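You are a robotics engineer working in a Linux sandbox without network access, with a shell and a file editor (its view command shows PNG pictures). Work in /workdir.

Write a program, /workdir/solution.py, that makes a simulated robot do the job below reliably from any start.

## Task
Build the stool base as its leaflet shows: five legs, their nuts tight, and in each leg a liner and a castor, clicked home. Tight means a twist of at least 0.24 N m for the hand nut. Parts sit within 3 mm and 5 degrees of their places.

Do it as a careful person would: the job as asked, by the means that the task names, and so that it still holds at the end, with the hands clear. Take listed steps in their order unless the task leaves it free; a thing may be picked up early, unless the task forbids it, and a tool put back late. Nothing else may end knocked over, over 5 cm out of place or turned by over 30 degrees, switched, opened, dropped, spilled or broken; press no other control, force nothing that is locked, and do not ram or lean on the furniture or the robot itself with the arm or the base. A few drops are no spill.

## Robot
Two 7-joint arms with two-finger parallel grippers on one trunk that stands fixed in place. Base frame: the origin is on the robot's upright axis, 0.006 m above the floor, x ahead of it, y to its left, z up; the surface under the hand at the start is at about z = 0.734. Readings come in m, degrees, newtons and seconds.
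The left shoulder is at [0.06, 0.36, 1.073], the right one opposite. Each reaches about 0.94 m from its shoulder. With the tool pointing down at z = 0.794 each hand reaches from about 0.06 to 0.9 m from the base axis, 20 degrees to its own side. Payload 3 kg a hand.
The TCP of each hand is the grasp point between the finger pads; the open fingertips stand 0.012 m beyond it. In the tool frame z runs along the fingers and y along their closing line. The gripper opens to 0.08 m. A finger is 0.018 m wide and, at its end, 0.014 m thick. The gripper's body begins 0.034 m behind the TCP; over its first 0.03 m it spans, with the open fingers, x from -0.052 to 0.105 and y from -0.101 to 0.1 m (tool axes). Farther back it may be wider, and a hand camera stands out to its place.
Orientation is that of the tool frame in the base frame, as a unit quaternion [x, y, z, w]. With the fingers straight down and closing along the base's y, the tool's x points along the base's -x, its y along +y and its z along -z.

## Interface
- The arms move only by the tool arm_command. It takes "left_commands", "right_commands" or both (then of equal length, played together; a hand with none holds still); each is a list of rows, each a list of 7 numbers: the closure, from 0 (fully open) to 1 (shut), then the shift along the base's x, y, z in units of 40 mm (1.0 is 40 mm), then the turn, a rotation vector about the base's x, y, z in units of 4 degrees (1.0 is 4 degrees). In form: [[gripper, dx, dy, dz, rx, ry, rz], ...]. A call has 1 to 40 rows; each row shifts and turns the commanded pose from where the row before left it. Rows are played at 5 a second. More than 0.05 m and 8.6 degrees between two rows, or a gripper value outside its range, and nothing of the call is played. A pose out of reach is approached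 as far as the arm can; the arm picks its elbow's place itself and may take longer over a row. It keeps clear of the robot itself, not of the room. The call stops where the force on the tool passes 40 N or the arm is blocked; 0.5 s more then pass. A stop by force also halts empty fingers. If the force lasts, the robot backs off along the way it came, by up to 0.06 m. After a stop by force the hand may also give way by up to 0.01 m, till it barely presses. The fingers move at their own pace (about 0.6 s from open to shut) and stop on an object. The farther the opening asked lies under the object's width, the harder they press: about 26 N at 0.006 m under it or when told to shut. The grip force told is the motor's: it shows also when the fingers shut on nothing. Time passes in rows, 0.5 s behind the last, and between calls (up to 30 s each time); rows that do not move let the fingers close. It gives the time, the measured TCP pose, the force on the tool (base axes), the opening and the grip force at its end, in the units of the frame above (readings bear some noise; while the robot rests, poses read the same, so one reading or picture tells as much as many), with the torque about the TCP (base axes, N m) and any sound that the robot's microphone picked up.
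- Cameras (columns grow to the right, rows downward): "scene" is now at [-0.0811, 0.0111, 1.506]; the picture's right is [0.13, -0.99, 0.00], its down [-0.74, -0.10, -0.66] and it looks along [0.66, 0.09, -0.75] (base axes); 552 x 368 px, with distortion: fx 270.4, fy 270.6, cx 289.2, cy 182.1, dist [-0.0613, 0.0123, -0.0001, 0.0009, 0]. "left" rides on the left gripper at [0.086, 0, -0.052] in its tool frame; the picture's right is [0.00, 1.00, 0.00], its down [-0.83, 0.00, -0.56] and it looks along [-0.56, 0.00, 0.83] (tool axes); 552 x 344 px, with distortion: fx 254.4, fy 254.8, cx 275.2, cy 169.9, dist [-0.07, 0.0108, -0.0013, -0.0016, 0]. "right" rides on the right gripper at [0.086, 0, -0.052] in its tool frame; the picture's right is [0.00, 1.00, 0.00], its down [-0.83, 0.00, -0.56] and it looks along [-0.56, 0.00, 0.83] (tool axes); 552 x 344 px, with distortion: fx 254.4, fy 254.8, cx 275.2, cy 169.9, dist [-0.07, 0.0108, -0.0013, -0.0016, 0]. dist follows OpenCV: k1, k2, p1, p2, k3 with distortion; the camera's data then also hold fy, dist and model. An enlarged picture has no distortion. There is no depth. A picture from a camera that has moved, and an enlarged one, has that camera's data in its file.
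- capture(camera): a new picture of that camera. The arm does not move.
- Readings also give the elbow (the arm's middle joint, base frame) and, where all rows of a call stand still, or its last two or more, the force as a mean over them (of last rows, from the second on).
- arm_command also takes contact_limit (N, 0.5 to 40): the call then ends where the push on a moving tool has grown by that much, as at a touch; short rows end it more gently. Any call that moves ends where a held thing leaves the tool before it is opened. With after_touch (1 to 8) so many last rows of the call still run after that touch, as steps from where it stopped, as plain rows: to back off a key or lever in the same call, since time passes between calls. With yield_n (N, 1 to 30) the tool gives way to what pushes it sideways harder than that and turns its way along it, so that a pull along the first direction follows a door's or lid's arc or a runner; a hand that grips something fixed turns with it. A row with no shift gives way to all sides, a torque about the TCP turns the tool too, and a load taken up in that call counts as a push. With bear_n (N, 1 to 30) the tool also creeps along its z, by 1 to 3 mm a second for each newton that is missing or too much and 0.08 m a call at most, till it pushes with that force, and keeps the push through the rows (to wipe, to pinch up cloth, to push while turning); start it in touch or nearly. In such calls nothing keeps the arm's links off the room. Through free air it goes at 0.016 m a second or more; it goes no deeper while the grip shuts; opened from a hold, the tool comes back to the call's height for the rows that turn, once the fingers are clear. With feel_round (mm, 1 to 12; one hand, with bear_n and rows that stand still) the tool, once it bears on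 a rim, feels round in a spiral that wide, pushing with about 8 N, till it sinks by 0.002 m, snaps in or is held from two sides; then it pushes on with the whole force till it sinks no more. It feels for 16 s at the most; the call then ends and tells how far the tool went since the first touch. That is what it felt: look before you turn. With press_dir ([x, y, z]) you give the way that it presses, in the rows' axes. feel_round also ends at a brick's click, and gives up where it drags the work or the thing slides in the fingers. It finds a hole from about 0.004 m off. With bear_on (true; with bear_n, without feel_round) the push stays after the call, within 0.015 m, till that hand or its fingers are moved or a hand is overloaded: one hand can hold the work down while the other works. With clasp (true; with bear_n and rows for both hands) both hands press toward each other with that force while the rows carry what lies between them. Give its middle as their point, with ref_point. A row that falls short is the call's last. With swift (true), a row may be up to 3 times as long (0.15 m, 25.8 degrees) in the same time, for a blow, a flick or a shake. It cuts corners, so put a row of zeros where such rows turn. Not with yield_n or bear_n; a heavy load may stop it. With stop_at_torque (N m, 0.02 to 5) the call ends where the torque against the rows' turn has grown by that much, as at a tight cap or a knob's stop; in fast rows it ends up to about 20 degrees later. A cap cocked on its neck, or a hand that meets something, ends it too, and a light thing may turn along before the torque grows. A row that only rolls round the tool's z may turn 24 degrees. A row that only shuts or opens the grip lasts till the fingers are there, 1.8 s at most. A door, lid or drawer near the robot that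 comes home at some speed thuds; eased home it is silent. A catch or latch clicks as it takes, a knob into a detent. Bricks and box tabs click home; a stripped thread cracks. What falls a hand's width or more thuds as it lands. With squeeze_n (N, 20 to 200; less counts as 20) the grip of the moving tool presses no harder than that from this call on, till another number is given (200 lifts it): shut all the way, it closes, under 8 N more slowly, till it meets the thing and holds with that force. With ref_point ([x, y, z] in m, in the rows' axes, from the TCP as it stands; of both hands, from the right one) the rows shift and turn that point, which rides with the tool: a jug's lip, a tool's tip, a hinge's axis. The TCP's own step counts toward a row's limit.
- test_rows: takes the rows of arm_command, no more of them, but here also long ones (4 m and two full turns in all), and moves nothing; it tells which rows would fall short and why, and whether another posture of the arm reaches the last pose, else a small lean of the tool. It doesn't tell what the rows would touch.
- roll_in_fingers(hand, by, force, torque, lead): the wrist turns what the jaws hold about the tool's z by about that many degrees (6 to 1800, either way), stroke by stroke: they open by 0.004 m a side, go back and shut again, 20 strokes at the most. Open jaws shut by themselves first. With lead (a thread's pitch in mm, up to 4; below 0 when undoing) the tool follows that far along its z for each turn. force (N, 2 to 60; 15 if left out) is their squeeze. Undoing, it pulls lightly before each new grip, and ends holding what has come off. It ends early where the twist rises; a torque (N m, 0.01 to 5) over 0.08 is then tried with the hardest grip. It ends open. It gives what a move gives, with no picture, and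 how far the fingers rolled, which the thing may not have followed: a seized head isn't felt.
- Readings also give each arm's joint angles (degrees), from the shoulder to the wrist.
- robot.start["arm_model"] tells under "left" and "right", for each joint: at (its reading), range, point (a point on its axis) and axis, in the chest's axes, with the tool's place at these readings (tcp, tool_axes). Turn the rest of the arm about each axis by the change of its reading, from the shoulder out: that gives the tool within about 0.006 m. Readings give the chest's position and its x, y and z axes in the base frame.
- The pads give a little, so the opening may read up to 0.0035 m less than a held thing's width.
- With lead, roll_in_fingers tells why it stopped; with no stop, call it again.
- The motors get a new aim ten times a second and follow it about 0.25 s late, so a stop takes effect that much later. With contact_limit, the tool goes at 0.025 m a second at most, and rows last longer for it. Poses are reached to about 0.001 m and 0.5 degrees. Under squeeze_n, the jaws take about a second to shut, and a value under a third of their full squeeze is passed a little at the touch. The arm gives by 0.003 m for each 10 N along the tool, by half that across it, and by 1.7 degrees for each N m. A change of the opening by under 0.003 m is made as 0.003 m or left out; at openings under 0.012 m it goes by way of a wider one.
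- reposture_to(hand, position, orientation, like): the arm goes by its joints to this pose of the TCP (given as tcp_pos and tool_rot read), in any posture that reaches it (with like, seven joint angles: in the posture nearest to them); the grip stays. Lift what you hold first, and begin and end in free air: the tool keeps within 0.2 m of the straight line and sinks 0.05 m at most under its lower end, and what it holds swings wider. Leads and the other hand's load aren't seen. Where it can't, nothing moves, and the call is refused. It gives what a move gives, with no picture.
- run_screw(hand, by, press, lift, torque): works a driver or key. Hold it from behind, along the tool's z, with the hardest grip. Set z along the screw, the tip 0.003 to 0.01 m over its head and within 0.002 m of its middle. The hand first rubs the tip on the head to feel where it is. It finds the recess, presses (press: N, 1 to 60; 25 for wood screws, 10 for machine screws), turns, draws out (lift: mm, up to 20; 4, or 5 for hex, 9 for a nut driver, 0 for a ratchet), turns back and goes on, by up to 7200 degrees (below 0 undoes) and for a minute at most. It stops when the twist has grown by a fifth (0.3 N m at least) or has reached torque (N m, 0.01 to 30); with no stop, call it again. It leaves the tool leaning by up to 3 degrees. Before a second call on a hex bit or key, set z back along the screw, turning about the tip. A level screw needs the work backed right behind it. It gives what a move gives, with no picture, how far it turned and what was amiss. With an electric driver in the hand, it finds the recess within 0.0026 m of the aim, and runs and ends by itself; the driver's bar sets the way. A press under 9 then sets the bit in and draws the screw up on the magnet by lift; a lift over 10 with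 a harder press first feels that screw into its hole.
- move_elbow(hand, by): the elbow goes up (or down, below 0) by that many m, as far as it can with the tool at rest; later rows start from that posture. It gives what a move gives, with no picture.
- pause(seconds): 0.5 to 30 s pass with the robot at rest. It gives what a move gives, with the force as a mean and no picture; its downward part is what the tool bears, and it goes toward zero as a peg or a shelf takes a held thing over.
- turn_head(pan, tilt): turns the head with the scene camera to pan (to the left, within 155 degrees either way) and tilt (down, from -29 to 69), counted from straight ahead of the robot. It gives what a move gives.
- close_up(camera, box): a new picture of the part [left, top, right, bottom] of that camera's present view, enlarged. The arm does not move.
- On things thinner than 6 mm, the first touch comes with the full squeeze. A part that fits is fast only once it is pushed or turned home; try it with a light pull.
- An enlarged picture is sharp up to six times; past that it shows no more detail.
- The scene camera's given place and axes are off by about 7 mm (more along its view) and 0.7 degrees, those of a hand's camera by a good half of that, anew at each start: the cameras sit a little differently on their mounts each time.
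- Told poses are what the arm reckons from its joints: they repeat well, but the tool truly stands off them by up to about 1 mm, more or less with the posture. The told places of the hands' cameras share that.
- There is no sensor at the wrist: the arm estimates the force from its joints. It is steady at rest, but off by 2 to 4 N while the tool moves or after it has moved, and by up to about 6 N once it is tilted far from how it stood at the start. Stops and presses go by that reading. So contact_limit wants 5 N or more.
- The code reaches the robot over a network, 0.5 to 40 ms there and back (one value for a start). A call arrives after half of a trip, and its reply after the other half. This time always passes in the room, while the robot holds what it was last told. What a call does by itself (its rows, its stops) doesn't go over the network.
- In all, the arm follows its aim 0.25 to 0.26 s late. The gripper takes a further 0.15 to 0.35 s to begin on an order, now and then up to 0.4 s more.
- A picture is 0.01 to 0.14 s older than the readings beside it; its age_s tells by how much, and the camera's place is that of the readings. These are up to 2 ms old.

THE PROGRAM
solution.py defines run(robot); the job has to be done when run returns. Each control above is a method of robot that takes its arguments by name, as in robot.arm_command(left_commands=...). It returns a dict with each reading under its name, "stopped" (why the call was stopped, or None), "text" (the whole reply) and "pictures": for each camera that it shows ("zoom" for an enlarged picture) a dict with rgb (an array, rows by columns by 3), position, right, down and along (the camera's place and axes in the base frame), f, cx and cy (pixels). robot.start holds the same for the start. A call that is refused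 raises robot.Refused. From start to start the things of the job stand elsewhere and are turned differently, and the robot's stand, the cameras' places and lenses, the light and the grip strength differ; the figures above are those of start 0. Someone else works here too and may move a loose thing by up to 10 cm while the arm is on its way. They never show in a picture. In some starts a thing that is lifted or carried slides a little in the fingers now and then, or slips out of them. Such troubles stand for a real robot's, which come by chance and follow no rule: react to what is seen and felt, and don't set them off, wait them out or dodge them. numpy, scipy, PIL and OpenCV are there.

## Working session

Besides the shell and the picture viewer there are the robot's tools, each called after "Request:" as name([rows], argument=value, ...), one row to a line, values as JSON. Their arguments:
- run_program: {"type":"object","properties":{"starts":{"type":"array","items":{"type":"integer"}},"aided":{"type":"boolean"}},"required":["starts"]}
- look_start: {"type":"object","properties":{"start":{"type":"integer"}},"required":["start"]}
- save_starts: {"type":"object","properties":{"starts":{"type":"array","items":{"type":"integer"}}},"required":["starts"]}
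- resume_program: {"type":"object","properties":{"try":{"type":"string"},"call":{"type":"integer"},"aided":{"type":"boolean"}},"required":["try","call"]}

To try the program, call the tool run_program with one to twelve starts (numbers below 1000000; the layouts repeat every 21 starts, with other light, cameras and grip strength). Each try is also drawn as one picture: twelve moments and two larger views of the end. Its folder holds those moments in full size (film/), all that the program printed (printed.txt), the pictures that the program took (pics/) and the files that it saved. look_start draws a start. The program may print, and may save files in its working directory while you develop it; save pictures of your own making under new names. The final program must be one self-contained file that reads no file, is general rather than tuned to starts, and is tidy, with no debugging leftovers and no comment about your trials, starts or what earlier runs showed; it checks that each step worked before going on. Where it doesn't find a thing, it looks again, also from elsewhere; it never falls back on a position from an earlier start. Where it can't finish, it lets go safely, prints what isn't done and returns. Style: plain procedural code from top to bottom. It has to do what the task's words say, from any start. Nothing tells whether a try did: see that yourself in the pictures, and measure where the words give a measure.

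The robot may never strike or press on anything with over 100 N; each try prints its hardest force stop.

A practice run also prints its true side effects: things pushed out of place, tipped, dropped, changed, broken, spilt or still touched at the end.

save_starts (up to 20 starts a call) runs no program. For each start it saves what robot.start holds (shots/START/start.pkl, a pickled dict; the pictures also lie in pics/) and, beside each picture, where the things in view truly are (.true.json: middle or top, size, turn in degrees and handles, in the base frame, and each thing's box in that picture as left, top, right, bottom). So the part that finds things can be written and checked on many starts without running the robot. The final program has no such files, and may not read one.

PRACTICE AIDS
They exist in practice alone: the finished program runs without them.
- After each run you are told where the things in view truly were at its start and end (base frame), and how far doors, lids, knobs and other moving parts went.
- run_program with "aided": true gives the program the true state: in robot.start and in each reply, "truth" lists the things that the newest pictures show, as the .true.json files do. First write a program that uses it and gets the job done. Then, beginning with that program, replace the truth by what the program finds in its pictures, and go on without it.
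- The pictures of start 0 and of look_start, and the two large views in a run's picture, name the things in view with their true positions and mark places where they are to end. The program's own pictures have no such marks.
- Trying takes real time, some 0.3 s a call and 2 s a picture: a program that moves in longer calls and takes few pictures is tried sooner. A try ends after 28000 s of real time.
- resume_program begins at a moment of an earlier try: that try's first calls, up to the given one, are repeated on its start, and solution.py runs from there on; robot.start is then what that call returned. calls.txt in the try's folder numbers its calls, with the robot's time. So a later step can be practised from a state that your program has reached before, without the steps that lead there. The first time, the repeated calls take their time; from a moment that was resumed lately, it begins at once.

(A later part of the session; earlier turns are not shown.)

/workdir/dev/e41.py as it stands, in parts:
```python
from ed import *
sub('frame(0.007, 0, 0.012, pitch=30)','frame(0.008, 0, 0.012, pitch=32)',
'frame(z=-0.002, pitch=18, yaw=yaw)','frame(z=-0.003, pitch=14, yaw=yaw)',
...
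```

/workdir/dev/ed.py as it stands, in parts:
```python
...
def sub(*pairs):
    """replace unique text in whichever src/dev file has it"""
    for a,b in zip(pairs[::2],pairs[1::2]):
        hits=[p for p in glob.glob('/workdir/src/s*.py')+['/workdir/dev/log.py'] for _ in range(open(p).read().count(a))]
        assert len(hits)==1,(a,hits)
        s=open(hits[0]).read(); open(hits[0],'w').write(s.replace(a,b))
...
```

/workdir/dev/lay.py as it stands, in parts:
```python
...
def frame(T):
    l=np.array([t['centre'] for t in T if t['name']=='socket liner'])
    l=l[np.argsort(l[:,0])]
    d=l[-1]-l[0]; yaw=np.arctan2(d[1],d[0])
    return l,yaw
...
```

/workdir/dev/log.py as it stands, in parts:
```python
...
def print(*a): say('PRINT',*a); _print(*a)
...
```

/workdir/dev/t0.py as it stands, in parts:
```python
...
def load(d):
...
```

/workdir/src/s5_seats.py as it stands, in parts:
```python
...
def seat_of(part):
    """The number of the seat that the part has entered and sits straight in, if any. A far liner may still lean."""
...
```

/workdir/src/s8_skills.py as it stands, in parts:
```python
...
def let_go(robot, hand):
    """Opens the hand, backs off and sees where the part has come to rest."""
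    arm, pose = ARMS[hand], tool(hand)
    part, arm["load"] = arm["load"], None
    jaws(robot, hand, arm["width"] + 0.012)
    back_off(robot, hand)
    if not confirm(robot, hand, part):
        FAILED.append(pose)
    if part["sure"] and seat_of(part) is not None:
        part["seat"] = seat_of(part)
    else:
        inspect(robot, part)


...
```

```bash
cd /workdir; cat src/s5_seats.py src/s7_plan.py; cat dev/far6.py dev/x6.py dev/rs.py dev/build.sh dev/o
```

```text
# ---------------------------------------------------------------- the seats

def base_of(kind, seat):
    """The thing that takes such a part."""
    return the({"liner": "leg", "castor": "liner"}[kind], seat) if kind in ("liner", "castor") else the("hub")


def mouth(kind, seat):
    """Where the part's nose enters: the top of the stud, of the leg's socket or of the liner."""
    spoke, base = the("hub")["pose"] @ SPOKES[seat], base_of(kind, seat)
    if kind in ("leg", "nut"):
        return spoke @ frame(0.055, 0, 0.06)
    if base is None:
        return spoke @ frame(0.215, 0, 0.048 if kind == "liner" else 0.056)
    return frame(*apply(base["pose"], (0.08, 0, 0.012) if kind == "liner" else (0, 0, 0.004)))


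def home(kind, seat, yaw=0):
    return mouth(kind, seat) @ frame(z=-SHAPES[kind]["depth"], yaw=yaw) @ inv(frame(*SHAPES[kind]["nose"]))


def is_far(seat):
    """Whether the leg's socket is too far from the shoulders for a hand to hold a liner upright in it."""
    return min(norm(home("liner", seat)[:3, 3] - arm["point"][0]) for arm in ARMS.values()) > 0.948


def homes(kind, seat):
    """The poses to choose from. A leg is laid a shade clockwise, as tightening turns the hub that way under it.

    In a far socket a liner is only stood, leaning toward the hand; it is righted and pressed home afterwards.
    """
    if kind == "liner" and is_far(seat):
        return np.array([mouth(kind, seat) @ frame(z=-0.003, pitch=14, yaw=yaw) @ inv(frame(*SHAPES[kind]["nose"]))
                         for yaw in range(0, 360, 5)])
    return np.array([home(kind, seat, yaw) for yaw in ([-0.3] if kind == "leg" else range(0, 360, 15))])


def proud(part, seat):
    """How far the part's nose is from its home, as a vector."""
    nose = SHAPES[part["kind"]]["nose"]
    return apply(part["pose"], nose) - apply(home(part["kind"], seat), nose)


def seat_of(part):
    """The number of the seat that the part has entered and sits straight in, if any. A far liner may still lean."""
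    kind = part["kind"]
    for seat in range(5):
        off = proud(part, seat)
        askew = kind == "leg" and norm(spot(part) - home(kind, seat)[:3, 3]) > 0.0025 and not the("nut", seat)
        entered, straight = (0, 0.8) if kind == "liner" and is_far(seat) else (0.003, 0.98)
        if (base_of(kind, seat) and norm(off[:2]) < 0.005 and -0.012 < off[2] < SHAPES[kind]["depth"] - entered
                and part["pose"][2, 2] > straight and not askew):
            return seat
    return None


def room_for(kind, *seats):
    """The solids of the parts to come, whichever way they will face."""
    return solids_of([dict(kind=kind, pose=pose) for seat in seats for pose in homes(kind, seat)[::6]])


# ---------------------------------------------------------------- planning the grasps

# Ways to come at a grip: turned about the tool's x (the closing fingers set the part right),
# with a gap at each finger, with a clearance for the hand's body, at a cost.
APPROACHES = [(frame(), 0.006, 0.007, 0), (frame(), 0.0025, 0.007, 1.5), (frame(), 0.003, 0.0025, 6),
              (frame(roll=15), 0.006, 0.007, 3), (frame(roll=-15), 0.006, 0.007, 3)]

# The poses in which a part may be let go on a flat top.
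RESTS = {
    "leg": [frame(z=0.012), frame(z=0.0183, roll=90), frame(z=0.0183, roll=-90), frame(z=0.012, roll=180),
            frame(z=0.0985, pitch=-90)],
    "nut": [frame(z=0.0085), frame(z=0.0085, roll=180)]
    + [frame(z=z, pitch=pitch) @ frame(yaw=spin)
       for z, pitch in ((0.0149, 90), (0.0164, 103)) for spin in np.arange(22.5, 360, 45)],
    "liner": [frame(z=0.02), frame(z=0.004, roll=180)]
    + [frame(z=0.0136, pitch=pitch) @ frame(yaw=spin) for pitch in (76, 106) for spin in range(0, 360, 15)],
    "castor": [frame(z=0.0224, roll=90), frame(z=0.0224, roll=-90),
               frame(z=0.025, pitch=-85), frame(z=0.025, pitch=56)],
}


def tips_at(place, tilt):
    """The frame of a grip that leans by tilt and whose fingers end at the place."""
    side = np.copysign(0.009, tilt)
    return place @ frame(side * (1 - abs(tilt) / 45) ** 2, pitch=tilt) @ frame(-side, 0, 0.012)


def grip_frames(kind):
    """Where the part can be gripped: frames (y across the fingers, z toward the wrist), widths and costs."""
    if kind == "leg":
        sides = [(0, 0.0075, 0.032, 0), (0, 0.0015, 0.032, 1), (180, 0.0015, 0.032, 1),
                 (90, 0.002, 0.021, 0), (-90, 0.002, 0.021, 0)]
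        return [(tips_at(frame(x, 0, -0.0015, roll) @ frame(z=-deep), tilt), width, (x / 0.07) ** 2 + extra)
                for roll, deep, width, extra in sides
                for x in np.linspace(-0.06, 0.045, 8) for tilt in range(-50, 51, 10)]
    if kind == "castor":
        faces = [(frame(x, pitch=pitch) @ frame(z=back), 0.0448, 80 * back)
                 for x, back in ((-0.013, 0), (0, 0), (0, 0.012)) for pitch in range(0, 360, 10)]
        leans = [(0, quarter + lean, 0) for quarter in range(0, 360, 90) for lean in (30, 38, 45, 52, 60)]
        leans += [(side * 0.0157, side * lean, 0) for side in (-1, 1) for lean in range(0, 181, 15)]
        leans += [(side * 0.0157, side * lean, 0.007) for side in (-1, 1) for lean in (45, 135)]
        return faces + [(frame(y=y, pitch=pitch) @ frame(pitch=lean, yaw=90) @ frame(z=back), 0.05, 0.3 + 400 * back)
                        for y, lean, back in leans for pitch in range(0, 180, 15)]
    if kind == "nut":
        yaws, middle = np.arange(22.5, 360, 45), 0.0025
        ends = [(0, 0.0065, 0.0303, 0), (180, 0.0065, 0.0303, 0), (0, -0.0015, 0.0303, 2), (180, 0.0035, 0.0303, 2)]
    else:
        yaws, middle = range(0, 360, 15), 0
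        ends = [(0, 0.0026, 0.0255, 0), (180, 0.0026, 0.0255, 0), (180, -0.011, 0.017, 1)]
    from_an_end = [(tips_at(frame(roll=roll, yaw=yaw) @ frame(z=-deep), tilt), width, cost)
                   for roll, deep, width, cost in ends for yaw in yaws for tilt in (0, 10, 20, 30, 38, 45, 52)]
    from_the_side = [(frame(z=middle, pitch=tilt, yaw=yaw) @ frame(z=0.005), ends[0][2], 0)
                     for yaw in yaws for tilt in (70, 90, 110)]
    at_arms_length = [(frame(yaw=yaw) @ frame(0.008, 0, 0.012, pitch=32), ends[0][2], 2) for yaw in yaws]
    return from_an_end + from_the_side + at_arms_length * (kind == "liner")


@lru_cache(maxsize=None)
def grips(kind):
    """The tool's poses in the part's frame, the widths, and the costs of carrying and of fitting the part so."""
    model = SHAPES[kind]
    found = [(place @ upright(yaw=yaw), width, cost) for place, width, cost in grip_frames(kind) for yaw in (0, 180)]
    poses, widths, costs = (np.array(column, float) for column in zip(*found))
    for width in set(widths):
        same = np.flatnonzero(widths == width)
        gaps = distance(apply(inv(poses[same]), skin(model["solids"], 0.005)), hand_solids(width + 0.008)).min(1)
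        costs[same[gaps < 0.002]] = np.inf
    poses, widths, costs = poses[costs < np.inf], widths[costs < np.inf], costs[costs < np.inf]
    eyes = poses @ CAMERAS["left"]["mount"]
    sight = apply(inv(eyes), model["nose"] + 0.021 * UP * (kind == "leg"))
    unseen = np.abs(sight[:, 1]) > 0.55 * sight[:, 2]
    if kind == "castor":
        unseen |= hidden(eyes[:, :3, 3], np.array(model["nose"]), model["solids"][:4], 0)
    lever = norm((poses[:, :3, 3] - model["nose"])[:, :2], axis=1)
    return poses, widths, costs, 5.0 * unseen + {"castor": 100 * lever, "leg": (lever / 0.065) ** 4}.get(kind, 0)


def way_out(pose):
    """The steepest way off a part that passes between the open fingers."""
    closing = pose[..., :3, 1]
    return unit(UP - closing * closing[..., 2:])


def stand_off(pose):
    return shifted(pose, 0.045 * way_out(pose) - 0.04 * pose[..., :3, 2])


@lru_cache(maxsize=None)
def hand_skin(width):
    solids = hand_solids(width)
    return (skin(solids[:2], 0.005), skin(solids[2:4], 0.007), skin(solids[4:9], 0.016), skin(solids[9:], 0.03),
            skin(solids[4:9], 0.006))


def with_shadows(solids):
    """The solids and the room under them, from where there is no way straight up."""
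    return list(solids) + [(shifted(place, -drop * UP), size) for place, size in solids for drop in (0.02, 0.04, 0.06)
                           if place[2, 3] - drop > spot(the("jig"))[2] + 0.01]


def effort(poses, widths, solids, clear=0.007):
    """What it costs each hand to work at these tool poses, its body that clear: infinitely much where it can't."""
    shape, widths, poses = poses.shape[:-2], np.broadcast_to(widths, poses.shape[:-2]).ravel(), poses.reshape(-1, 4, 4)
    lean, slant = np.degrees(np.arccos(-poses[:, 2, 2].clip(-1, 1))), np.abs(poses[:, 2, 1])
    costs = np.tile(np.where((lean < 62) & (slant < 0.55), (lean / 50) ** 1.3 + 2 * slant, np.inf), (2, 1))
    costs += misgivings(poses)
    for (side, hand), targets in product(enumerate(HANDS), (poses, stand_off(poses))):
        stretch = norm(targets[:, :3, 3] - ARMS[hand]["point"][0], axis=1)
        costs[side] += np.where(stretch < 1.02, np.maximum(stretch - 0.7, 0), np.inf)
        open_ = costs[side] < np.inf
        if open_.any():
            costs[side, open_] += postures(hand, targets[open_])[1] / 2
    solids = with_shadows(solids)
    for width in set(widths):
        tips, shafts, body, wrist, fine_body = hand_skin(width)
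        for targets, points, least, ample in (
                (poses, tips, -0.0005, 0.001), (poses, shafts, 0.001, 0.006), (poses, body, clear, 0.02),
                (poses, wrist, 0.007, 0.02), (stand_off(poses), body, 0.007, 0.01), (poses, fine_body, clear, 0.007)):
            open_ = (costs.min(0) < np.inf) & (widths == width)
            if open_.any() and least < ample:
                gaps = distance(apply(targets[open_], points), solids, ample).min(1)
                costs[:, open_] += np.where(gaps < least, np.inf, (ample - gaps) / (ample - least))
    return costs.reshape(2, *shape)


def picking(part, to_come=()):
    """For each hand and grip: the cost of picking the part up, and the best approach."""
    poses, widths, costs, _ = grips(part["kind"])
    solids, way_up = obstacles(part) + list(to_come), np.arange(0.01, 0.09, 0.01)[:, None, None] * UP
    overlap = -distance(skin(solids_of([part]), 0.005) + way_up, solids_of(parts(others(part))) + list(to_come)).min()
    if overlap > 0.002 and part.get("seat") is None:
        costs = costs + np.inf
    ways = np.array([effort(part["pose"] @ poses @ turn, widths + 2 * gap, solids, clear) + costs + extra
                     for turn, gap, clear, extra in APPROACHES[:5 if part["kind"] in ("leg", "castor") else 3]])
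    return ways.min(0), ways.argmin(0)


def setting(part, goals, wanted):
    """For each hand, goal and wanted grip: the cost of having the part there. Equal tool poses are costed once."""
    poses, widths, _, _ = grips(part["kind"])
    tools, costs = goals[:, None] @ poses, np.full((2, len(goals), len(poses)), np.inf)
    goal, grip = np.nonzero(wanted & ((np.abs(tools[..., 2, 1]) < 0.1) | (part["kind"] == "castor")))
    keys = np.rint(1e4 * np.c_[tools[goal, grip].reshape(-1, 16), widths[grip]]).astype(int)
    _, first, same = np.unique(keys, axis=0, return_index=True, return_inverse=True)
    distinct = effort(tools[goal[first], grip[first]], widths[grip[first]] + 0.012, obstacles(part))
    costs[:, goal, grip] = distinct[:, same.ravel()]
    return costs


def resting_places(part):
    """Free spots on the table, the board and the rack, in no leg's way. For each, the poses the part may lie in."""
    jig, kind = the("jig"), part["kind"]
    rests = [rest for rest in RESTS[kind] if rest[2, 2] > part["pose"][2, 2] - 0.7 or kind == "castor"]
    small = kind in ("nut", "liner")
    grids = [(0 if small else 2, np.arange(-0.22, -0.13, 0.02), np.arange(0.52, 0.63, 0.02), [TABLE_Z]),
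             (3 if small else 12, np.arange(-0.19, 0.15, 0.015), np.arange(-0.4, 0.22, 0.015), [0]),
             (3 if small else 2, np.arange(-0.167, 0.07, 0.038), [0.285 if small else 0.31], [0.024])]
    around = solids_of(others(part, jig)) + room_for("leg", *range(5)) + room_for("castor", *range(5))
    body, places = skin(SHAPES[kind]["solids"], 0.01), []
    for level, (most, *grid) in enumerate(grids):
        points, solids = apply(jig["pose"], list(product(*grid))), solids_of([jig])[level:] + around
        room = distance(points + 0.024 * UP, solids, 0.09) - 0.03 * norm(points - spot(jig) + (0.15, 0, 0), axis=1)
        for _ in range(most):
            if room.max() > 0.03:
                point = points[room.argmax()]
                room[norm(points - point, axis=1) < 0.11] = 0
                poses = np.array([frame(*point, yaw=yaw) @ rest for rest in rests for yaw in range(0, 360, 30)])
                places.append(poses[distance(apply(poses, body), solids).min(1) > 0.014])
    return [poses for poses in places if len(poses)]


def plan_direct(part, seat, picks):
    """The cheapest way to take the part to its seat in one go."""
    goals = homes(part["kind"], seat)
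    costs = picks + setting(part, goals, picks.min(0) < np.inf).min(1) + grips(part["kind"])[3]
    side, grip = cheapest(costs)
    return dict(cost=costs.min(), side=side, grip=grip, seat=seat, goals=goals)


def plan_halt(part, picks, finishes, seats):
    """The cheapest halt, on a free spot or in one of these seats, from which a finishing grip can be had.

    Where there is none, a second halt has to give one, or else a later one: from a roomy spot, nearer to upright.
    """
    kind, best, onward = part["kind"], dict(cost=np.inf), finishes
    any_grip = kind in ("nut", "liner") or kind == "leg" and part["pose"][2, 2] < 0.5
    wanted = (picks.min(0) < picks.min() + 3) | (finishes.min(0) < finishes.min() + 3) | any_grip
    halts = [(None, poses) for poses in resting_places(part)] + [(seat, homes(kind, seat)[::2]) for seat in seats]
    settings = [setting(part, goals, wanted) for _, goals in halts]
    for there in settings:
        onward = np.minimum(onward, 12 + (there + (there + finishes[:, None]).min((0, 2))[:, None]).min(1))
    for (seat, goals), there in zip(halts, settings):
        first = there + picks[:, None] + (0 if seat is None else 1 + grips(kind)[3])
        tipped = (1 - goals[:, 2, 2]) * (kind != "castor")
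        first += 1.5 * norm(goals[0, :3, 3] - spot(part)) + 3 * part.get("halts", 0) * tipped[:, None]
        later = 24 + 16 * tipped - 10 * (there < np.inf).any(0).mean(1)
        costs = 1.2 + first + (there + onward[:, None]).min((0, 2)).clip(None, later)[:, None]
        side, goal, grip = cheapest(costs)
        if costs.min() < best["cost"]:
            best = dict(cost=costs.min(), side=side, grip=grip, seat=seat, goals=goals[goal:goal + 1])
    return best


def in_the_way(kind, seat, margin):
    """The loose parts within the margin of the room for this one, and those that it would shut in."""
    room, blockers, shut_in = room_for(kind, seat), [], []
    for part in loose(*STEPS):
        gap = distance(skin(solids_of([part]), 0.005) + 0.01 * UP * (kind == "leg"), room, 0.1).min()
        if gap < margin:
            blockers.append(part)
        elif (gap < 0.1 and kind in ("leg", "castor") and not part.get("halts")
              and picking(part, room)[0].min() > picking(part)[0].min() + 4):
            shut_in.append(part)
    return blockers, shut_in


def best_move(group, clearing, kind, seat, margin):
    """The cheapest move of one of these parts: toward the seat or, when clearing, out of the way."""
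    best, options = dict(cost=np.inf), [(part, *picking(part)) for part in group]
    options = sorted((option for option in options if option[1].min() < np.inf), key=lambda option: option[1].min())
    for halting, (part, picks, approaches) in product((True,) if clearing else (False, True), options):
        if halting and best["cost"] < 7:
            break
        if halting:
            _, _, carrying, fitting = grips(part["kind"])
            finishes, spare = np.tile(carrying + fitting, (2, 1)), []
            if not clearing:
                finishes += setting(part, homes(kind, seat), fitting < np.inf).min(1)
                spare = [s for s in range(5) if kind in ("leg", "castor") and base_of(kind, s) and not the(kind, s)
                         and s != seat and all(other is part for other in sum(in_the_way(kind, s, margin), []))]
            move = plan_halt(part, picks, finishes, spare) if finishes.min() < np.inf else best
        else:
            move = plan_direct(part, seat, picks)
        if move["cost"] < best["cost"]:
            best = dict(move, part=part, approach=APPROACHES[approaches[move["side"], move["grip"]]])
    return best


def best_stroke(part, ways):
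    """The cheapest stroke with the shut fingers along one of these ways: each has points, a heading and a cost."""
    strokes, costs = [], []
    for (points, yaw, cost), tilt, side in product(ways, range(-45, 46, 15), (0, 180)):
        strokes.append([tips_at(frame(*point, yaw=yaw), tilt) @ upright(yaw=side) for point in points])
        costs.append(cost)
    strokes = np.array(strokes)
    costs = costs + effort(strokes[:, 0], 0.0, obstacles(), 0.003)
    open_ = costs.min(0) < np.inf
    costs[:, open_] += effort(strokes[open_, 1:], 0.0, obstacles(part), 0.003).max(2)
    side, best = cheapest(costs)
    return dict(cost=costs.min(), side=side, part=part, stroke=strokes[best])


def plan_nudge(part):
    """A short push that takes the part toward more room and better reach, never to an edge."""
    own, solids, ways = solids_of([part]), obstacles(part), []
    body, front = skin(own, 0.008) + 0.003 * UP, apply(the("jig")["pose"], (-0.12, 0, 0))
    inland = placed(the("jig")["pose"], [box(frame(), 0.4, 0.84, 1)])
    for yaw, length, (turn, gap) in product(range(0, 360, 15), (0.022, 0.04), ((0, 0.013), (90, 0.018))):
        way = frame(yaw=yaw)[:3, 0]
        behind = spot(part) + 0.002 * UP - np.arange(0, 0.13, 0.002)[:, None] * way
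        start, ends = behind[np.argmax(distance(behind, own) > gap)], spot(part) + np.outer((0, length - 0.004), way)
        crowding = np.mean(distance(body + ends[1] - ends[0], solids) < 0)
        gain = np.diff(distance(ends + 0.025 * UP, solids_of(others(part, the("jig"))), 0.1))[0]
        before, after = distance(ends, inland, 1.0)
        cost = 40 * crowding - 200 * gain - 30 * length * way @ unit(front - spot(part))
        points = np.linspace(start, start + length * way, 3)
        ways.append((points, yaw + turn, cost if after < max(before, 0) else np.inf))
    return best_stroke(part, ways)


def plan_righting(liner):
    """For a liner that leans in its socket: a push on its flange that brings it over its nose."""
    way = (apply(liner["pose"], SHAPES["liner"]["nose"]) - spot(liner)) * (1, 1, 0)
    points = spot(liner) + np.linspace(-0.026 * unit(way), way - 0.015 * unit(way), 3)
    return best_stroke(liner, [(points, heading(way), 0 if norm(way) > 0.004 else np.inf)])


def plan(kind, seat, margin):
    """The next move toward having such a part in the seat.

    What is in the way goes first, then a leg that has been stood on its end to turn it over.
    Where no grip can be had, a neighbour is taken away or the part is nudged.
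    """
    blockers, shut_in = in_the_way(kind, seat, margin)
    wanted = blockers or [leg for leg in loose("leg") if leg["pose"][2, 0] > 0.9 and kind == "leg"] or loose(kind)
    neighbours = [part for part in loose(*STEPS) if not part.get("halts")
                  and any(0 < norm(spot(part) - spot(other)) < 0.12 for other in wanted)]
    for group in blockers + shut_in, wanted, neighbours:
        usable = [part["kind"] for part in group] == [kind] or group is wanted and not blockers
        move = best_move(group, group is neighbours or not usable, kind, seat, margin)
        if move["cost"] < np.inf:
            return move
    for part in wanted:
        move = plan_nudge(part)
        if move["cost"] < np.inf and (blockers or setting(part, homes(kind, seat), True).min() < np.inf):
            return move
        part.update(sure=False, new=True, stuck=picking(part)[0].min() == np.inf)
    raise Setback(f"no way was found to bring a {kind} there")
import sys; sys.argv=['x']
exec(open('p1.py').read())
for dz,dx in ((0,0),(-.004,.002)):
    restore('../runs/038_start5021'); FAILED.clear()
    for t in THINGS: t['pose']=shifted(t['pose'],(dx,0,dz))
    for k in STEPS[:2]:
        for seat in ORDER[1:]: loose(k)[0].update(pose=shifted(home(k,seat),-.008*UP*(k=='nut')),seat=seat)
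    THINGS[:]=[t for t in THINGS if t['kind']!='castor' or where(t['pose'])[1]>250]
    print([is_far(s) for s in range(5)]); 
    for kind,seats in (('liner',ORDER),('castor',ORDER[:1])):
      for seat in seats:
        t0=time.time(); m=plan(kind,seat,.008); p=m['part']; G=grips(kind); g=G[0][m['grip']]; c=effort(m['goals']@g,G[1][m['grip']]+.012,obstacles(p))[m['side']]; goal=m['goals'][c.argmin()]
        print(kind,seat,'%.1f'%m['cost'],(g[:3,3]*1000).round(),desc(p['pose']@g),m['seat'],desc(goal@g),postures(HANDS[m['side']],(goal@g)[None])[0].round(),'%.0fs'%(time.time()-t0)); p.update(pose=home(kind,seat),seat=seat)
ORDER=(2,)
def finish(robot): pickle.dump(S0,open('start.pkl','wb')); dump()
_sv=survey; NS=[0]
def survey(robot):
    NS[0]+=1
    if NS[0]>1 and not is_done('liner',2): _sv(robot)
_nj=next_job
def next_job(tries):
    j=_nj(tries); return j if j and j[0]=='liner' and tries[j]<7 else None
# usage: rs.py RUN call  -> t12.py (dev harness: resumes with the logged state embedded)
import pickle,sys,base64,zlib,numpy as np
d='../runs/'+sys.argv[1]; call=int(sys.argv[2])
L=pickle.load(open(d+'/log.pkl','rb')); S=pickle.load(open(d+'/start.pkl','rb'))
e=next(e for e in L if e.get('call',1e9)>=call)
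S={k:v for k,v in S.items() if k!='truth'}
for p in S['pictures'].values(): p['rgb']=np.zeros_like(p['rgb'])
th=[dict(dict(new=False),**t) if t['kind'] not in('hub','jig') else t for t in e['things']]
print('entry call',e.get('call'),[(t['kind'],t.get('seat'),t.get('sure')) for t in th if t['kind']=='leg' or not t.get('sure',True)])
blob=base64.b64encode(zlib.compress(pickle.dumps((S,th,e['errors']))))
open('t12.py','w').write('''
import base64,zlib
S0,TH0,ER0=pickle.loads(zlib.decompress(base64.b64decode(%r)))
_read_start=read_start
def read_start(start):
    _read_start(S0); note(dict(start,stopped=None)); THINGS[:]=TH0
    for t in parts(THINGS):
        if not t['sure']: t['spread']=WIDE
    for c in CAMERAS: CAMERAS[c]['error']=ER0[c]
    for h in HANDS: ARMS[h].update(aim=tool(h),closure=1.0 if opening(h)<.004 else 1-opening(h)/.08)
def find_jig(robot): pass
'''%blob)
#!/bin/sh
cat /workdir/src/s[1-9]*.py "$@" > /workdir/solution.py; python3 -m py_compile /workdir/solution.py; wc -l /workdir/solution.py
#!/bin/sh
# usage: o run [grep pattern]
sed 's/  */ /g; s/\[ /[/g; s/\. / /g; s/\.\]/]/g; s/ \]/]/g; s/^ //; s/-0\([] ]\)/0\1/g; s/score //; s/slant 0 //g' /workdir/runs/$1*/out.txt | cut -d' ' -f2- | grep -E "${2:-.}" | cut -c1-${3:-200}
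```

```bash
cd /workdir/dev; cat ed.py; cat p1.py | head -40; cat far5.py | head -40; grep -n '"liner"' ../src/s1_shapes.py; sed -n '/^SHAPES/,/^}/p' ../src/s1_shapes.py
```

```text
import glob
def sub(*pairs):
    """replace unique text in whichever src/dev file has it"""
    for a,b in zip(pairs[::2],pairs[1::2]):
        hits=[p for p in glob.glob('/workdir/src/s*.py')+['/workdir/dev/log.py'] for _ in range(open(p).read().count(a))]
        assert len(hits)==1,(a,hits)
        s=open(hits[0]).read(); open(hits[0],'w').write(s.replace(a,b))
def fn(name,text):
    """replace a whole top-level function in src"""
    import re
    for p in glob.glob('/workdir/src/s*.py'):
        s=open(p).read(); m=re.search(r'^def '+name+r'\(.*?(?=^\n\n\S|\Z)',s,re.S|re.M)
        if m:
            new=text.strip('\n')+'\n' if text else ''
            open(p,'w').write(s[:m.start()]+new+s[m.end()+(0 if text else 2):]); return
    raise KeyError(name)
exec(open('t0.py').read())
def restore(d,i=-1):
    global L
    L=pickle.load(open(d+'/log.pkl','rb')); ARMS.clear(); read_start(pickle.load(open(d+'/start.pkl','rb'))); at(i); return L
def at(i):
    e=L[i]; THINGS[:]=[dict(t) for t in e['things']]; READINGS.update(e['readings'])
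    for c in CAMERAS: CAMERAS[c]['error']=e['errors'][c]
def vw(i):
    e=L[i]; rgb=cv2.imdecode(e['jpg'],1); return dict(e,target=e['point'],rgb=rgb,image=cv2.GaussianBlur(rgb.astype(np.float32),(0,0),.9))
def where(p): return (apply(inv(the('jig')['pose']),p[:3,3])*1000).round()
def desc(T): return 'lean %.0f cam%+.1f slant %.0f'%(np.degrees(np.arccos(-T[2,2].clip(-1,1))),T[2,0],np.degrees(np.arcsin(T[2,1])))
def mock(verbose=True):
    out=[]
    for kind in STEPS:
        for seat in ORDER:
            for n in range(7):
                if the(kind,seat) or not base_of(kind,seat): break
                t=time.time()
                try: m=plan(kind,seat,.008)
                except Setback as e: out.append('FAIL %s%d'%(kind,seat)); verbose and print(out[-1]); break
                p=m['part']; G=grips(p['kind']); g=G[0][m['grip']]; c=effort(m['goals']@g,G[1][m['grip']]+.012,obstacles(p))[m['side']]; goal=m['goals'][c.argmin()]
                if verbose: print(kind,seat,p['kind'],where(p['pose']),HANDS[m['side']],'cost %.1f'%m['cost'],'grip',(g[:3,3]*1000).round(),'%.0f'%(G[1][m['grip']]*1000),m['approach'][3],desc(p['pose']@g),'->',m['seat'],where(goal),desc(goal@g),'%.1fs'%(time.time()-t))
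                out.append('%s%s%s:%.0f'%(p['kind'][:2],HANDS[m['side']][0].upper(),'-' if m['seat'] is None else m['seat'],m['cost']))
                p['pose']=goal; p['seat']=m['seat'] if m['seat']==seat else None
    return out
if __name__=='__main__' and sys.argv[0].endswith('p1.py'):
    restore(sys.argv[1]); J=the('jig')['pose']; THINGS[-1]['pose']=J@frame(.099,.278,.0325)
    print([len(grips(k)[0]) for k in STEPS]); mock()
import sys; sys.argv=['x']
exec(open('p1.py').read())
restore('../runs/038_start5021')
for k in STEPS[:2]:
    for seat in ORDER[1:]: loose(k)[0].update(pose=shifted(home(k,seat),-.008*UP*(k=='nut')),seat=seat)
S=ARMS['left']['point'][0]
ln=loose('liner')[0]; ln.update(pose=home('liner',2),seat=2); top=spot(ln)+.004*UP; hd=heading(top-S); print(norm(top-S),hd)
for w in (0,.02,.04,.06,.08):
  for back in (0,.004,.008,.010):
    opts=list(product(range(-60,61,5),(-35,-45,-52,-58),(0,180),(-1,1)))
    y=(w/2+.007)*(w>0)
    P=np.array([tips_at(frame(*top,yaw=hd+d)@frame(-back),t)@upright(yaw=s)@frame(y=f*y) for d,t,s,f in opts])
    C=effort(P,w,obstacles(ln)); sd,i=cheapest(C)
    print(w,back,HANDS[sd],'%.2f'%C.min(),opts[i],postures(HANDS[sd],P[i:i+1])[0].round(),'%.4f'%norm(P[i,:3,3]-S))
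19:STEPS = ("leg", "nut", "liner", "castor")
219:    "liner": shape(
SHAPES = {
    "jig": shape(
        [box(frame(-0.015, -0.02, -0.006), 0.45, 0.92, 0.012), box(frame(-0.051, 0.3425, 0.012), 0.362, 0.175, 0.024)]
        + [box(spoke @ frame(0.205, 0, 0.012), 0.04, 0.04, 0.024) for spoke in SPOKES], pitch=0.008),
    "hub": shape(
        [rod(frame(z=0.02), 0.0798, 0.008), rod(frame(z=0.0341), 0.031, 0.0202)]
        + [rod(spoke @ frame(0.055, 0, 0.042), 0.004, 0.036, 0.001) for spoke in SPOKES],
        [circle(frame(z=0.0442), 0.0246)], radius=0.085, grain=0.003),
    "pads": shape([], pad_edges(), radius=0.06),
    "leg": shape(
        [box(frame(-0.0155, 0, -0.0015), 0.166, 0.032, 0.021, 0.0022), rod(frame(0.08), 0.0183, 0.024, 0.0012)],
        leg_edges(), plain=False,
        radius=0.1, grain=0.0033, nose=(-0.08, 0, -0.012), depth=0.036, rim=0.006, touch=3.5,
        rest=0.012, shade=(0, 9), least=0.4),
    "nut": shape(
        [rod(frame(z=0.0025), 0.0139, 0.012), rod(frame(z=-0.006), 0.009, 0.005)], nut_edges(), plain=False,
        radius=0.018, grain=0.0016, nose=(0, 0, -0.0085), depth=0.0065, rim=0.0035, touch=3.5,
        rest=0.0085, shade=(0, 0.85), least=0.42),
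    "liner": shape(
        [rod(frame(), 0.013, 0.008), rod(frame(z=-0.012), 0.008, 0.016)],
        [circle(frame(z=z), 0.0056, 0.001) for z in (0.004, -0.02)],
        pitch=0.001, radius=0.021, grain=0.0016, nose=(0, 0, -0.02), depth=0.016, rim=0.013, touch=6.5,
        rest=0.006, shade=(0.85, 9), least=0.48),
    "castor": shape(
        [rod(frame(y=y, roll=90), 0.025, 0.013, 0.0028) for y in (-0.0157, 0.0157)]
        + [rod(frame(roll=90), 0.0214, 0.0154), rod(frame(-0.013, 0, -0.0155), 0.0092, 0.031),
           rod(frame(-0.013, 0, -0.0414), 0.0052, 0.0208, 0.001)],
        [circle(frame(y=y, roll=90), 0.0159) for y in (-0.0224, 0.0224)],
        radius=0.055, grain=0.002, nose=(-0.013, 0, -0.0518), depth=0.0208, rim=0.008, touch=5,
        rest=0.025, shade=(0, 1.1), least=0.35),
}
```

```bash
cd /workdir/dev; ./o 048 . 220 | head -60; ./o 047 . 220 | head -40
```

```text
#0 PLAN liner 2 liner [21 337 28] left cost 5.0 grip [8 0 12] 26 0 lean 32 cam+0.5 -> 2 lean 46 cam+0.7 4s
#4 confirm v0 liner True 0.88 [-0.6 0 0.2 0 0 0] err [0 0 -0.1] tilt 0/0
#26 carry 490 mm 25 s [-0.6 0.6 0.2 0.1 0.1 -0.1]
#27 hold v1 0.75 n118 [1.4 -0.1 -0.6 1.2 -2.1 0.8] open 0.0232 err [0.1 0.1 0.7] tilt 12/12
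#28 sight v2 0.78 n34 [-0.2 0.5 0 0]
#30 hold v3 0.70 n118 [-0.2 0.4 0.1 0.4 -0.1 0.3] open 0.0232 err [0.3 -0.6 0.1] tilt 14/14
#31 sight v4 0.80 n72 [0.1 -0.1 0.1 0]
#39 push p0 short -3.7 from [-0.1 0.2] end [1 -0.2 -3.7 0.3 -0.1 -0.2] F [3.4 -0.7 4.8] open 23.2 -3:3 -4:5
#43 confirm v5 liner True 0.37 [1.5 0.4 0 0 0 -0.1] err [-0.3 0.1 12.3] tilt 14/0
#43 RIGHTING cost 3.7 lean 14 [1.5 0.4 13]
#46 confirm v6 liner False 0.33 [0.8 -0.7 -0.2 0 0 0] err [-0.3 0.1 12.3] tilt 14/0
#46 PRINT liner 3: the liner is not where it was
#59 inspect v13 liner [171 -128 52] 0.70>0.86 moved 12 seat 2 err [0.2 -0.5 0.1] tilt 0/0
#59 RIGHTING cost inf lean 0 [-0.7 0.7 0.4]
#62 confirm v15 liner True 0.85 [-0.4 0.8 -0.1 0 -0.1 0] err [-0.2 0.2 -0.1] tilt 0/0
#83 push p1 short -0.4 from [0.1 -0.2] end [-0.3 -1.6 -0.4 -0.5 -0.3 0] F [2.3 0.3 26.7] open 80.0 0:5 0:7 -0:9 -0:10 -0:12 -0:16 -1:18 -0:21 -0:24 -0:25 -0:27
#87 confirm v16 liner True 0.83 [0.4 -0.1 0.3 0 -0.1 0] err [0.3 0.1 -0.2] tilt 0/0
#87 DONE liner 2 wall 159
#89 PRINT Not done: leg 1, leg 2, leg 4, leg 5, nut 1, nut 2, nut 4, nut 5, liner 1, liner 2, liner 4, liner 5, castor 1, castor 2, castor 3, castor 4, castor 5
#0 PLAN liner 2 liner [-55 337 28] left cost 5.0 grip [7 2 12] 26 0 lean 30 cam+0.5 -> 2 lean 48 cam+0.7 slant 5 4s
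#5 confirm v0 liner True 0.88 [-0.3 0.3 0.2 0 0 0] err [0.1 1 0.3] tilt 0/0
#20 carry 505 mm 11 s [0.3 0.4 -0.2 -0.1 0.1 0]
#21 hold v1 0.78 n123 [0.7 0.1 0 0.1 0.2 0.1] open 0.0248 err [0.4 0.1 0.2] tilt 18/18
#22 sight v2 0.76 n31 [0.2 0.4 0 0]
#24 hold v3 0.78 n123 [-0.2 0.1 -0.1 0.1 0 0] open 0.0248 err [-0.1 0.3 0.5] tilt 18/18
#25 sight v4 0.77 n68 [-0.2 0.1 0 0]
#39 push p0 short -1.5 from [-0.5 -0.1] end [-0.5 -0.2 -1.5 -0.1 0 0.1] F [-3.4 2 6.4] open 24.8 -2:5 -2:4 -2:4 -2:6
#43 confirm v5 liner True 0.44 [-1.2 0.7 -0.1 0 0 -0.2] err [-1.5 0.2 2.8] tilt 18/30
#47 inspect v6 liner [165 -125 62] 0.78>0.75 moved 3 seat None err [-0.3 -1.2 0.9] tilt 30/30
#47 PLAN NUDGE liner 2 liner [165 -125 62] left cost 6.6 [21.3 -5.7] lean 45 cam+0.7 slant -0
#50 confirm v8 liner True 0.82 [0 0.5 -0.1 0 0 0.1] err [-0.3 -0.7 0.8] tilt 30/30
#64 inspect v9 liner [171 -128 52] 0.75>0.74 moved 15 seat 2 err [-0.2 -0.2 -0.2] tilt 0/0
#67 confirm v11 liner True 0.84 [0.3 1 0.2 0 -0.1 0] err [0.2 0.8 0] tilt 0/0
#89 push p1 short -0.5 from [0.4 0] end [0.6 -1 -0.5 -0.2 -0.3 0] F [7.3 -0.3 28.3] open 80.0 0:4 0:8 -0:9 -0:12 -0:15 -0:19 -1:21 -1:24 -1:24 -1:25 -1:28
#93 confirm v12 liner True 0.83 [0.2 0 0.2 0 -0.1 0] err [0.4 0.8 0] tilt 0/0
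#93 DONE liner 2 wall 175
#93 PLAN castor 2 leg [159 -243 13] right cost 5.0 grip [43 0 5] 32 0 lean 20 cam+0.3 -> None lean 20 cam+0.3 3s
#99 confirm v13 leg True 0.68 [-0.5 0.6 -0.1 0 0 0.2] err [0.4 -0.3 0.2] tilt 0/0
#112 carry 288 mm 7 s [-0.3 0.1 0.5 0.1 -0.2 0]
#113 hold v14 0.55 n64 [-0.6 0.4 0.2 0 0 0] open 0.0319 err [0.2 1.1 -0.2] tilt 0/0
#124 push p2 short -0.4 from [0.5 0.1] end [0.5 0 -0.4 0.1 -0.1 0] F [-2.9 -5 8.8] open 31.9 -0:4 -0:9
#128 confirm v15 leg True 0.75 [0.5 -0.5 -0.1 -0.1 0 -0.6] err [0 -0.1 -0.3] tilt 0/0
#132 inspect v16 leg [-189 -236 13] 0.55>0.68 moved 1 seat None err [0.6 -0.6 0.7] tilt 0/0
#132 PLAN castor 2 castor [-192 400 55] left cost 5.1 grip [0 16 0] 50 0 lean 45 cam-0.7 -> 2 lean 45 cam-0.7 3s
#137 confirm v18 castor True 0.65 [0.5 -0.8 0.1 0 0 -0.2] err [1.3 -0.8 -0.1] tilt 0/4
#152 carry 634 mm 13 s [-0.1 -0.7 0.2 -0.1 0.1 0.1]
#153 hold v19 0.57 n168 [1.1 0.7 0 2.3 2.1 -3.3] open 0.049 err [0 0.8 -0.3] tilt 5/4
#154 sight v20 0.83 n132 [-0.4 0.4 0.1 0]
#156 hold v21 0.58 n167 [-0.4 -0.4 0.1 0 -0.4 -0.3] open 0.049 err [-0.4 0.5 -0.1] tilt 1/3
#157 sight v22 0.67 n336 [-0.5 0 0.3 0]
#180 TEXT heard: snap
#181 push p3 short -0.7 from [-0.1 -0.5] end [0.3 -0.2 -0.7 0 0.2 -0.5] F [8.4 -1.7 15.4] open 49.0 1:4 1:6 0:8 0:12 0:14 -0:16 -0:17 -1:15
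#185 confirm v23 castor True 0.62 [1.8 -0.3 -0.6 0 0 -1.9] err [0.2 0.9 -0.7] tilt 0/0
#185 DONE castor 2 wall 381
#187 PRINT Not done: leg 1, leg 2, leg 4, leg 5, nut 1, nut 2, nut 4, nut 5, liner 1, liner 2, liner 4, liner 5, castor 1, castor 2, castor 4, castor 5
```

```bash
cd /workdir/dev; python3 - <<'E'
from ed import *
sub('frame(0.008, 0, 0.012, pitch=32)','frame(0.007, 0, 0.012, pitch=30)',
    'frame(z=-0.003, pitch=14, yaw=yaw)','frame(z=-0.003, pitch=18, yaw=yaw)',
    'if part["sure"] and seat_of(part) is not None:','if part["sure"] and part["pose"][2, 2] > 0.98 and seat_of(part) is not None:')
E
sh build.sh; time python3 far6.py; python3 rs.py 038_start5021 9999; sh build.sh log.py t12.py x6.py
```

```text
1917 /workdir/solution.py
[np.False_, np.False_, np.True_, np.False_, np.False_]
liner 2 5.1 [ 7.  2. 12.] lean 30 cam+0.5 slant -0 2 lean 48 cam+0.7 slant 5 [[  21.   84.   -0.   35.  -30.   16. -137.]] 4s
liner 3 1.4 [ 1.  0. 12.] lean 30 cam+0.5 slant -0 3 lean 30 cam+0.5 slant 0 [[   6.   71.   -0.   54.   -7.   26. -169.]] 2s
liner 4 0.1 [0. 0. 9.] lean 0 cam+0.0 slant 0 4 lean 0 cam-0.0 slant 0 [[   0.   35.    0.  110.   -0.   35. -180.]] 1s
liner 1 0.4 [ 1.  1. 11.] lean 10 cam+0.2 slant 0 1 lean 10 cam+0.2 slant 0 [[  34.   49.   -0.   86.   -1.   34. -175.]] 1s
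liner 0 0.5 [ 0.  1. 11.] lean 10 cam-0.2 slant -0 0 lean 10 cam-0.2 slant 0 [[  23.   24.    0.  127.    2.   39. -174.]] 1s
castor 2 5.3 [ 0. 16.  0.] lean 45 cam-0.7 slant 0 2 lean 45 cam-0.7 slant 0 [[ 22.  80.   0.  37. -38.  25.  51.]] 2s
[np.False_, np.False_, np.True_, np.False_, np.False_]
liner 2 5.7 [ 7.  0. 12.] lean 30 cam+0.5 slant -0 2 lean 48 cam+0.7 slant 0 [[  21.   86.    0.   34.   -5.   12. -174.]] 4s
liner 3 1.4 [ 1.  0. 12.] lean 30 cam+0.5 slant -0 3 lean 30 cam+0.5 slant 0 [[   6.   72.   -0.   52.   -7.   26. -169.]] 2s
liner 4 0.0 [0. 0. 9.] lean 0 cam+0.0 slant 0 4 lean 0 cam-0.0 slant 0 [[   0.   35.    0.  110.   -0.   35. -180.]] 2s
liner 1 0.4 [ 1.  1. 11.] lean 10 cam+0.2 slant 0 1 lean 10 cam+0.2 slant 0 [[  34.   50.   -0.   86.   -1.   34. -175.]] 1s
liner 0 0.5 [ 0.  1. 11.] lean 10 cam-0.2 slant -0 0 lean 10 cam-0.2 slant 0 [[  23.   25.    0.  127.    2.   38. -174.]] 1s
castor 2 5.7 [ 0. 16.  0.] lean 45 cam-0.7 slant 0 2 lean 45 cam-0.7 slant 0 [[ 22.  84.   0.  31. -36.  27.  49.]] 1s
entry call None [('leg', None, np.True_), ('leg', None, np.True_), ('leg', None, np.True_), ('leg', 2, np.True_), ('leg', None, np.True_)]
2041 /workdir/solution.py
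real	0m21.940s
user	0m21.541s
sys	0m0.364s
```

Request:
resume_program(try="038_start5021", call=290, aided=true)

```text
start 5021: the program ran to its end; ended at 547 s after 107 calls; force stops 0; side effects: none; picture: runs/049_start5021/film.png
truly, at the start (base frame, m): stool leg middle [0.53, -0.149, 0.762], turned -89.0 degrees; socket liner middle [0.541, 0.487, 0.77], turned -90.0 degrees; stool leg middle [0.61, -0.212, 0.762], turned -90.0 degrees; socket liner middle [0.617, 0.486, 0.77], turned -90.0 degrees; stool leg middle [0.68, -0.212, 0.762], turned -90.0 degrees; socket liner middle [0.693, 0.486, 0.77], turned -90.0 degrees; stool leg middle [0.846, -0.201, 0.762], turned 162.0 degrees; socket liner middle [0.769, 0.486, 0.77], turned -90.0 degrees; stool leg middle [0.903, -0.094, 0.762], turned 169.0 degrees; socket liner middle [0.845, 0.486, 0.77], turned -90.0 degrees; hand nut middle [0.541, 0.428, 0.782], turned -90.0 degrees; new castor middle [0.556, 0.549, 0.791], turned -90.0 degrees; hand nut middle [0.617, 0.427, 0.782], turned -90.0 degrees; new castor middle [0.545, 0.288, 0.772], turned 50.0 degrees; hand nut middle [0.693, 0.427, 0.782], turned -90.0 degrees; new castor middle [0.663, 0.28, 0.772], turned 132.0 degrees
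truly, at the end (base frame, m): stool leg middle [0.853, 0.069, 0.786], turned -37.0 degrees; socket liner middle [0.541, 0.487, 0.77], turned -90.0 degrees; stool leg middle [0.61, -0.212, 0.762], turned -90.0 degrees; socket liner middle [0.617, 0.486, 0.77], turned -90.0 degrees; stool leg middle [0.68, -0.212, 0.762], turned -90.0 degrees; socket liner middle [0.916, 0.02, 0.794], turned 97.0 degrees; stool leg middle [0.846, -0.201, 0.762], turned 162.0 degrees; socket liner middle [0.769, 0.486, 0.77], turned -90.0 degrees; stool leg middle [0.903, -0.094, 0.762], turned 169.0 degrees; socket liner middle [0.845, 0.486, 0.77], turned -90.0 degrees; hand nut middle [0.541, 0.428, 0.782], turned -90.0 degrees; new castor middle [0.556, 0.55, 0.791], turned -90.0 degrees; hand nut middle [0.79, 0.116, 0.804], turned -137.0 degrees; new castor middle [0.545, 0.288, 0.772], turned 51.0 degrees; hand nut middle [0.693, 0.427, 0.782], turned -90.0 degrees; new castor middle [0.663, 0.28, 0.772], turned 131.0 degrees
Not done: leg 1, leg 2, leg 4, leg 5, nut 1, nut 2, nut 4, nut 5, liner 1, liner 2, liner 4, liner 5, castor 1, castor 2, castor 3, castor 4, castor 5
```

```bash
cd /workdir/dev; ./o 049 . 220 | head -60
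```

```text
#0 PLAN liner 2 liner [-55 337 28] left cost 5.1 grip [7 2 12] 26 0 lean 30 cam+0.5 -> 2 lean 48 cam+0.7 slant 5 4s
#5 confirm v0 liner True 0.89 [-0.4 0.1 0.1 0 0 0] err [0 0.8 0.3] tilt 0/0
#16 carry 507 mm 11 s [-0.2 -0.5 0.9 -0.1 -0.1 0]
#17 hold v1 0.80 n123 [-0.4 0.1 0.2 0.2 -0.3 0.1] open 0.0248 err [0.3 -0.1 0.4] tilt 18/18
#18 sight v2 0.75 n31 [-0.1 0.6 0 0]
#20 hold v3 0.79 n123 [0.3 0 0.1 0.1 0 0.1] open 0.0248 err [0.3 -0.2 0.6] tilt 18/18
#21 sight v4 0.79 n69 [0.1 -0.1 0.1 0]
#32 push p0 short -1.2 from [-0.1 -0.2] end [-0.4 -0.1 -1.2 -0.1 -0.2 -0.1] F [-3.3 2.3 7.8] open 24.8 -1:6 -1:6 -1:8
#36 confirm v5 liner True 0.54 [-1.4 0.4 -0.2 0 -0.1 0] err [-1.9 0.5 1.9] tilt 18/27
#40 inspect v6 liner [165 -126 62] 0.79>0.77 moved 2 seat 2 err [0 -0.5 0.7] tilt 27/27
#40 RIGHTING cost 3.9 lean 27 [1.9 -1.4 12.3]
#43 confirm v8 liner True 0.84 [-0.3 0.4 -0.1 0 0 0] err [-0.4 -0.2 0.6] tilt 27/27
#58 inspect v9 liner [165 -126 61] 0.77>0.68 moved 15 seat 2 err [0 -0.3 -0.6] tilt 28/28
#58 RIGHTING cost 4.0 lean 28 [2.3 -1.1 11.2]
#61 confirm v11 liner True 0.83 [0 0.1 0.2 0 0 -0.1] err [0 -0.2 -0.5] tilt 28/28
#78 inspect v12 liner [171 -128 52] 0.68>0.75 moved 14 seat 2 err [0.1 -0.3 -0.2] tilt 0/0
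#78 RIGHTING cost inf lean 0 [-0.9 -0.2 0.2]
#81 confirm v14 liner True 0.83 [0.2 1.1 0.1 0 -0.1 0] err [0.3 0.8 0] tilt 0/0
#101 push p1 short -0.7 from [0 -0.2] end [-0.6 -2 -0.7 -0.6 -0.2 0] F [-0.5 0.1 27.1] open 79.7 2:3 0:4 -0:7 -0:7 -0:11 -1:14 -1:14 -0:17 -1:19 -1:22 -1:26 -1:27
#105 confirm v15 liner True 0.83 [0.2 0.2 0.2 0 -0.1 0] err [0.5 1 0] tilt 0/0
#105 DONE liner 2 wall 174
#107 PRINT Not done: leg 1, leg 2, leg 4, leg 5, nut 1, nut 2, nut 4, nut 5, liner 1, liner 2, liner 4, liner 5, castor 1, castor 2, castor 3, castor 4, castor 5
```

Request:
save_starts(starts=[6008,6029,6050,6071,6092,6113,6134,6155,6176,6197,6019,6040,6061,6082,6103,6124])

```text
shots/6008: start.pkl, pics/000_scene.true.json, pics/000_right.true.json, pics/000_left.true.json
shots/6029: start.pkl, pics/000_scene.true.json, pics/000_right.true.json, pics/000_left.true.json
shots/6050: start.pkl, pics/000_scene.true.json, pics/000_right.true.json, pics/000_left.true.json
shots/6071: start.pkl, pics/000_scene.true.json, pics/000_right.true.json, pics/000_left.true.json
shots/6092: start.pkl, pics/000_scene.true.json, pics/000_right.true.json, pics/000_left.true.json
shots/6113: start.pkl, pics/000_scene.true.json, pics/000_right.true.json, pics/000_left.true.json
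shots/6134: start.pkl, pics/000_scene.true.json, pics/000_right.true.json, pics/000_left.true.json
shots/6155: start.pkl, pics/000_scene.true.json, pics/000_right.true.json, pics/000_left.true.json
shots/6176: start.pkl, pics/000_scene.true.json, pics/000_right.true.json, pics/000_left.true.json
shots/6197: start.pkl, pics/000_scene.true.json, pics/000_right.true.json, pics/000_left.true.json
shots/6019: start.pkl, pics/000_scene.true.json, pics/000_right.true.json, pics/000_left.true.json
shots/6040: start.pkl, pics/000_scene.true.json, pics/000_right.true.json, pics/000_left.true.json
shots/6061: start.pkl, pics/000_scene.true.json, pics/000_right.true.json, pics/000_left.true.json
shots/6082: start.pkl, pics/000_scene.true.json, pics/000_right.true.json, pics/000_left.true.json
shots/6103: start.pkl, pics/000_scene.true.json, pics/000_right.true.json, pics/000_left.true.json
shots/6124: start.pkl, pics/000_scene.true.json, pics/000_right.true.json, pics/000_left.true.json
```

```bash
cd /workdir/dev; sed -n '330,370p' ../runs/049_start5021/calls.txt | cut -c1-200; python3 - <<'E'
import json,glob
for s in [5021,6008, 6029, 6050, 6071, 6092, 6113, 6134, 6155, 6176, 6197, 6019, 6040, 6061, 6082, 6103, 6124,2102,2207,1010,2]:
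    fs=glob.glob(f'/workdir/shots/{s}/pics/000_scene.true.json')
    if not fs: continue
    T=json.load(open(fs[0]))
    T=T['things'] if isinstance(T,dict) and 'things' in T else T
    L=[t for t in T if 'liner' in str(t.get('name'))]
    print(s,s%21,sorted([t.get('middle') for t in L])[0])
E
```

```text
330 469.4 s close_up
331 471.4 s reposture_to
332 472.6 s arm_command
333 472.6 s close_up
334 473.8 s arm_command
335 474.9 s arm_command
336 477.0 s arm_command
337 477.7 s arm_command
338 478.4 s arm_command
339 479.2 s arm_command
340 481.8 s arm_command
341 482.6 s arm_command
342 484.1 s arm_command
343 485.2 s arm_command
344 486.6 s arm_command
345 488.1 s reposture_to
346 488.1 s close_up
347 490.7 s reposture_to
348 490.7 s close_up
349 492.9 s reposture_to
350 494.0 s arm_command
351 494.0 s close_up
352 495.1 s arm_command
353 496.2 s arm_command
354 498.4 s arm_command
355 499.1 s arm_command
356 499.8 s arm_command
357 500.5 s arm_command
358 501.2 s arm_command
359 501.9 s arm_command
360 504.1 s arm_command
361 504.8 s arm_command
362 506.3 s arm_command
363 507.4 s arm_command
364 508.7 s arm_command
365 510.3 s reposture_to
366 510.3 s close_up
367 512.9 s reposture_to
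368 512.9 s close_up
369 520.3 s reposture_to
370 521.4 s arm_commandTraceback (most recent call last):
  File "<stdin>", line 8, in <module>
TypeError: '<' not supported between instances of 'NoneType' and 'NoneType'
```

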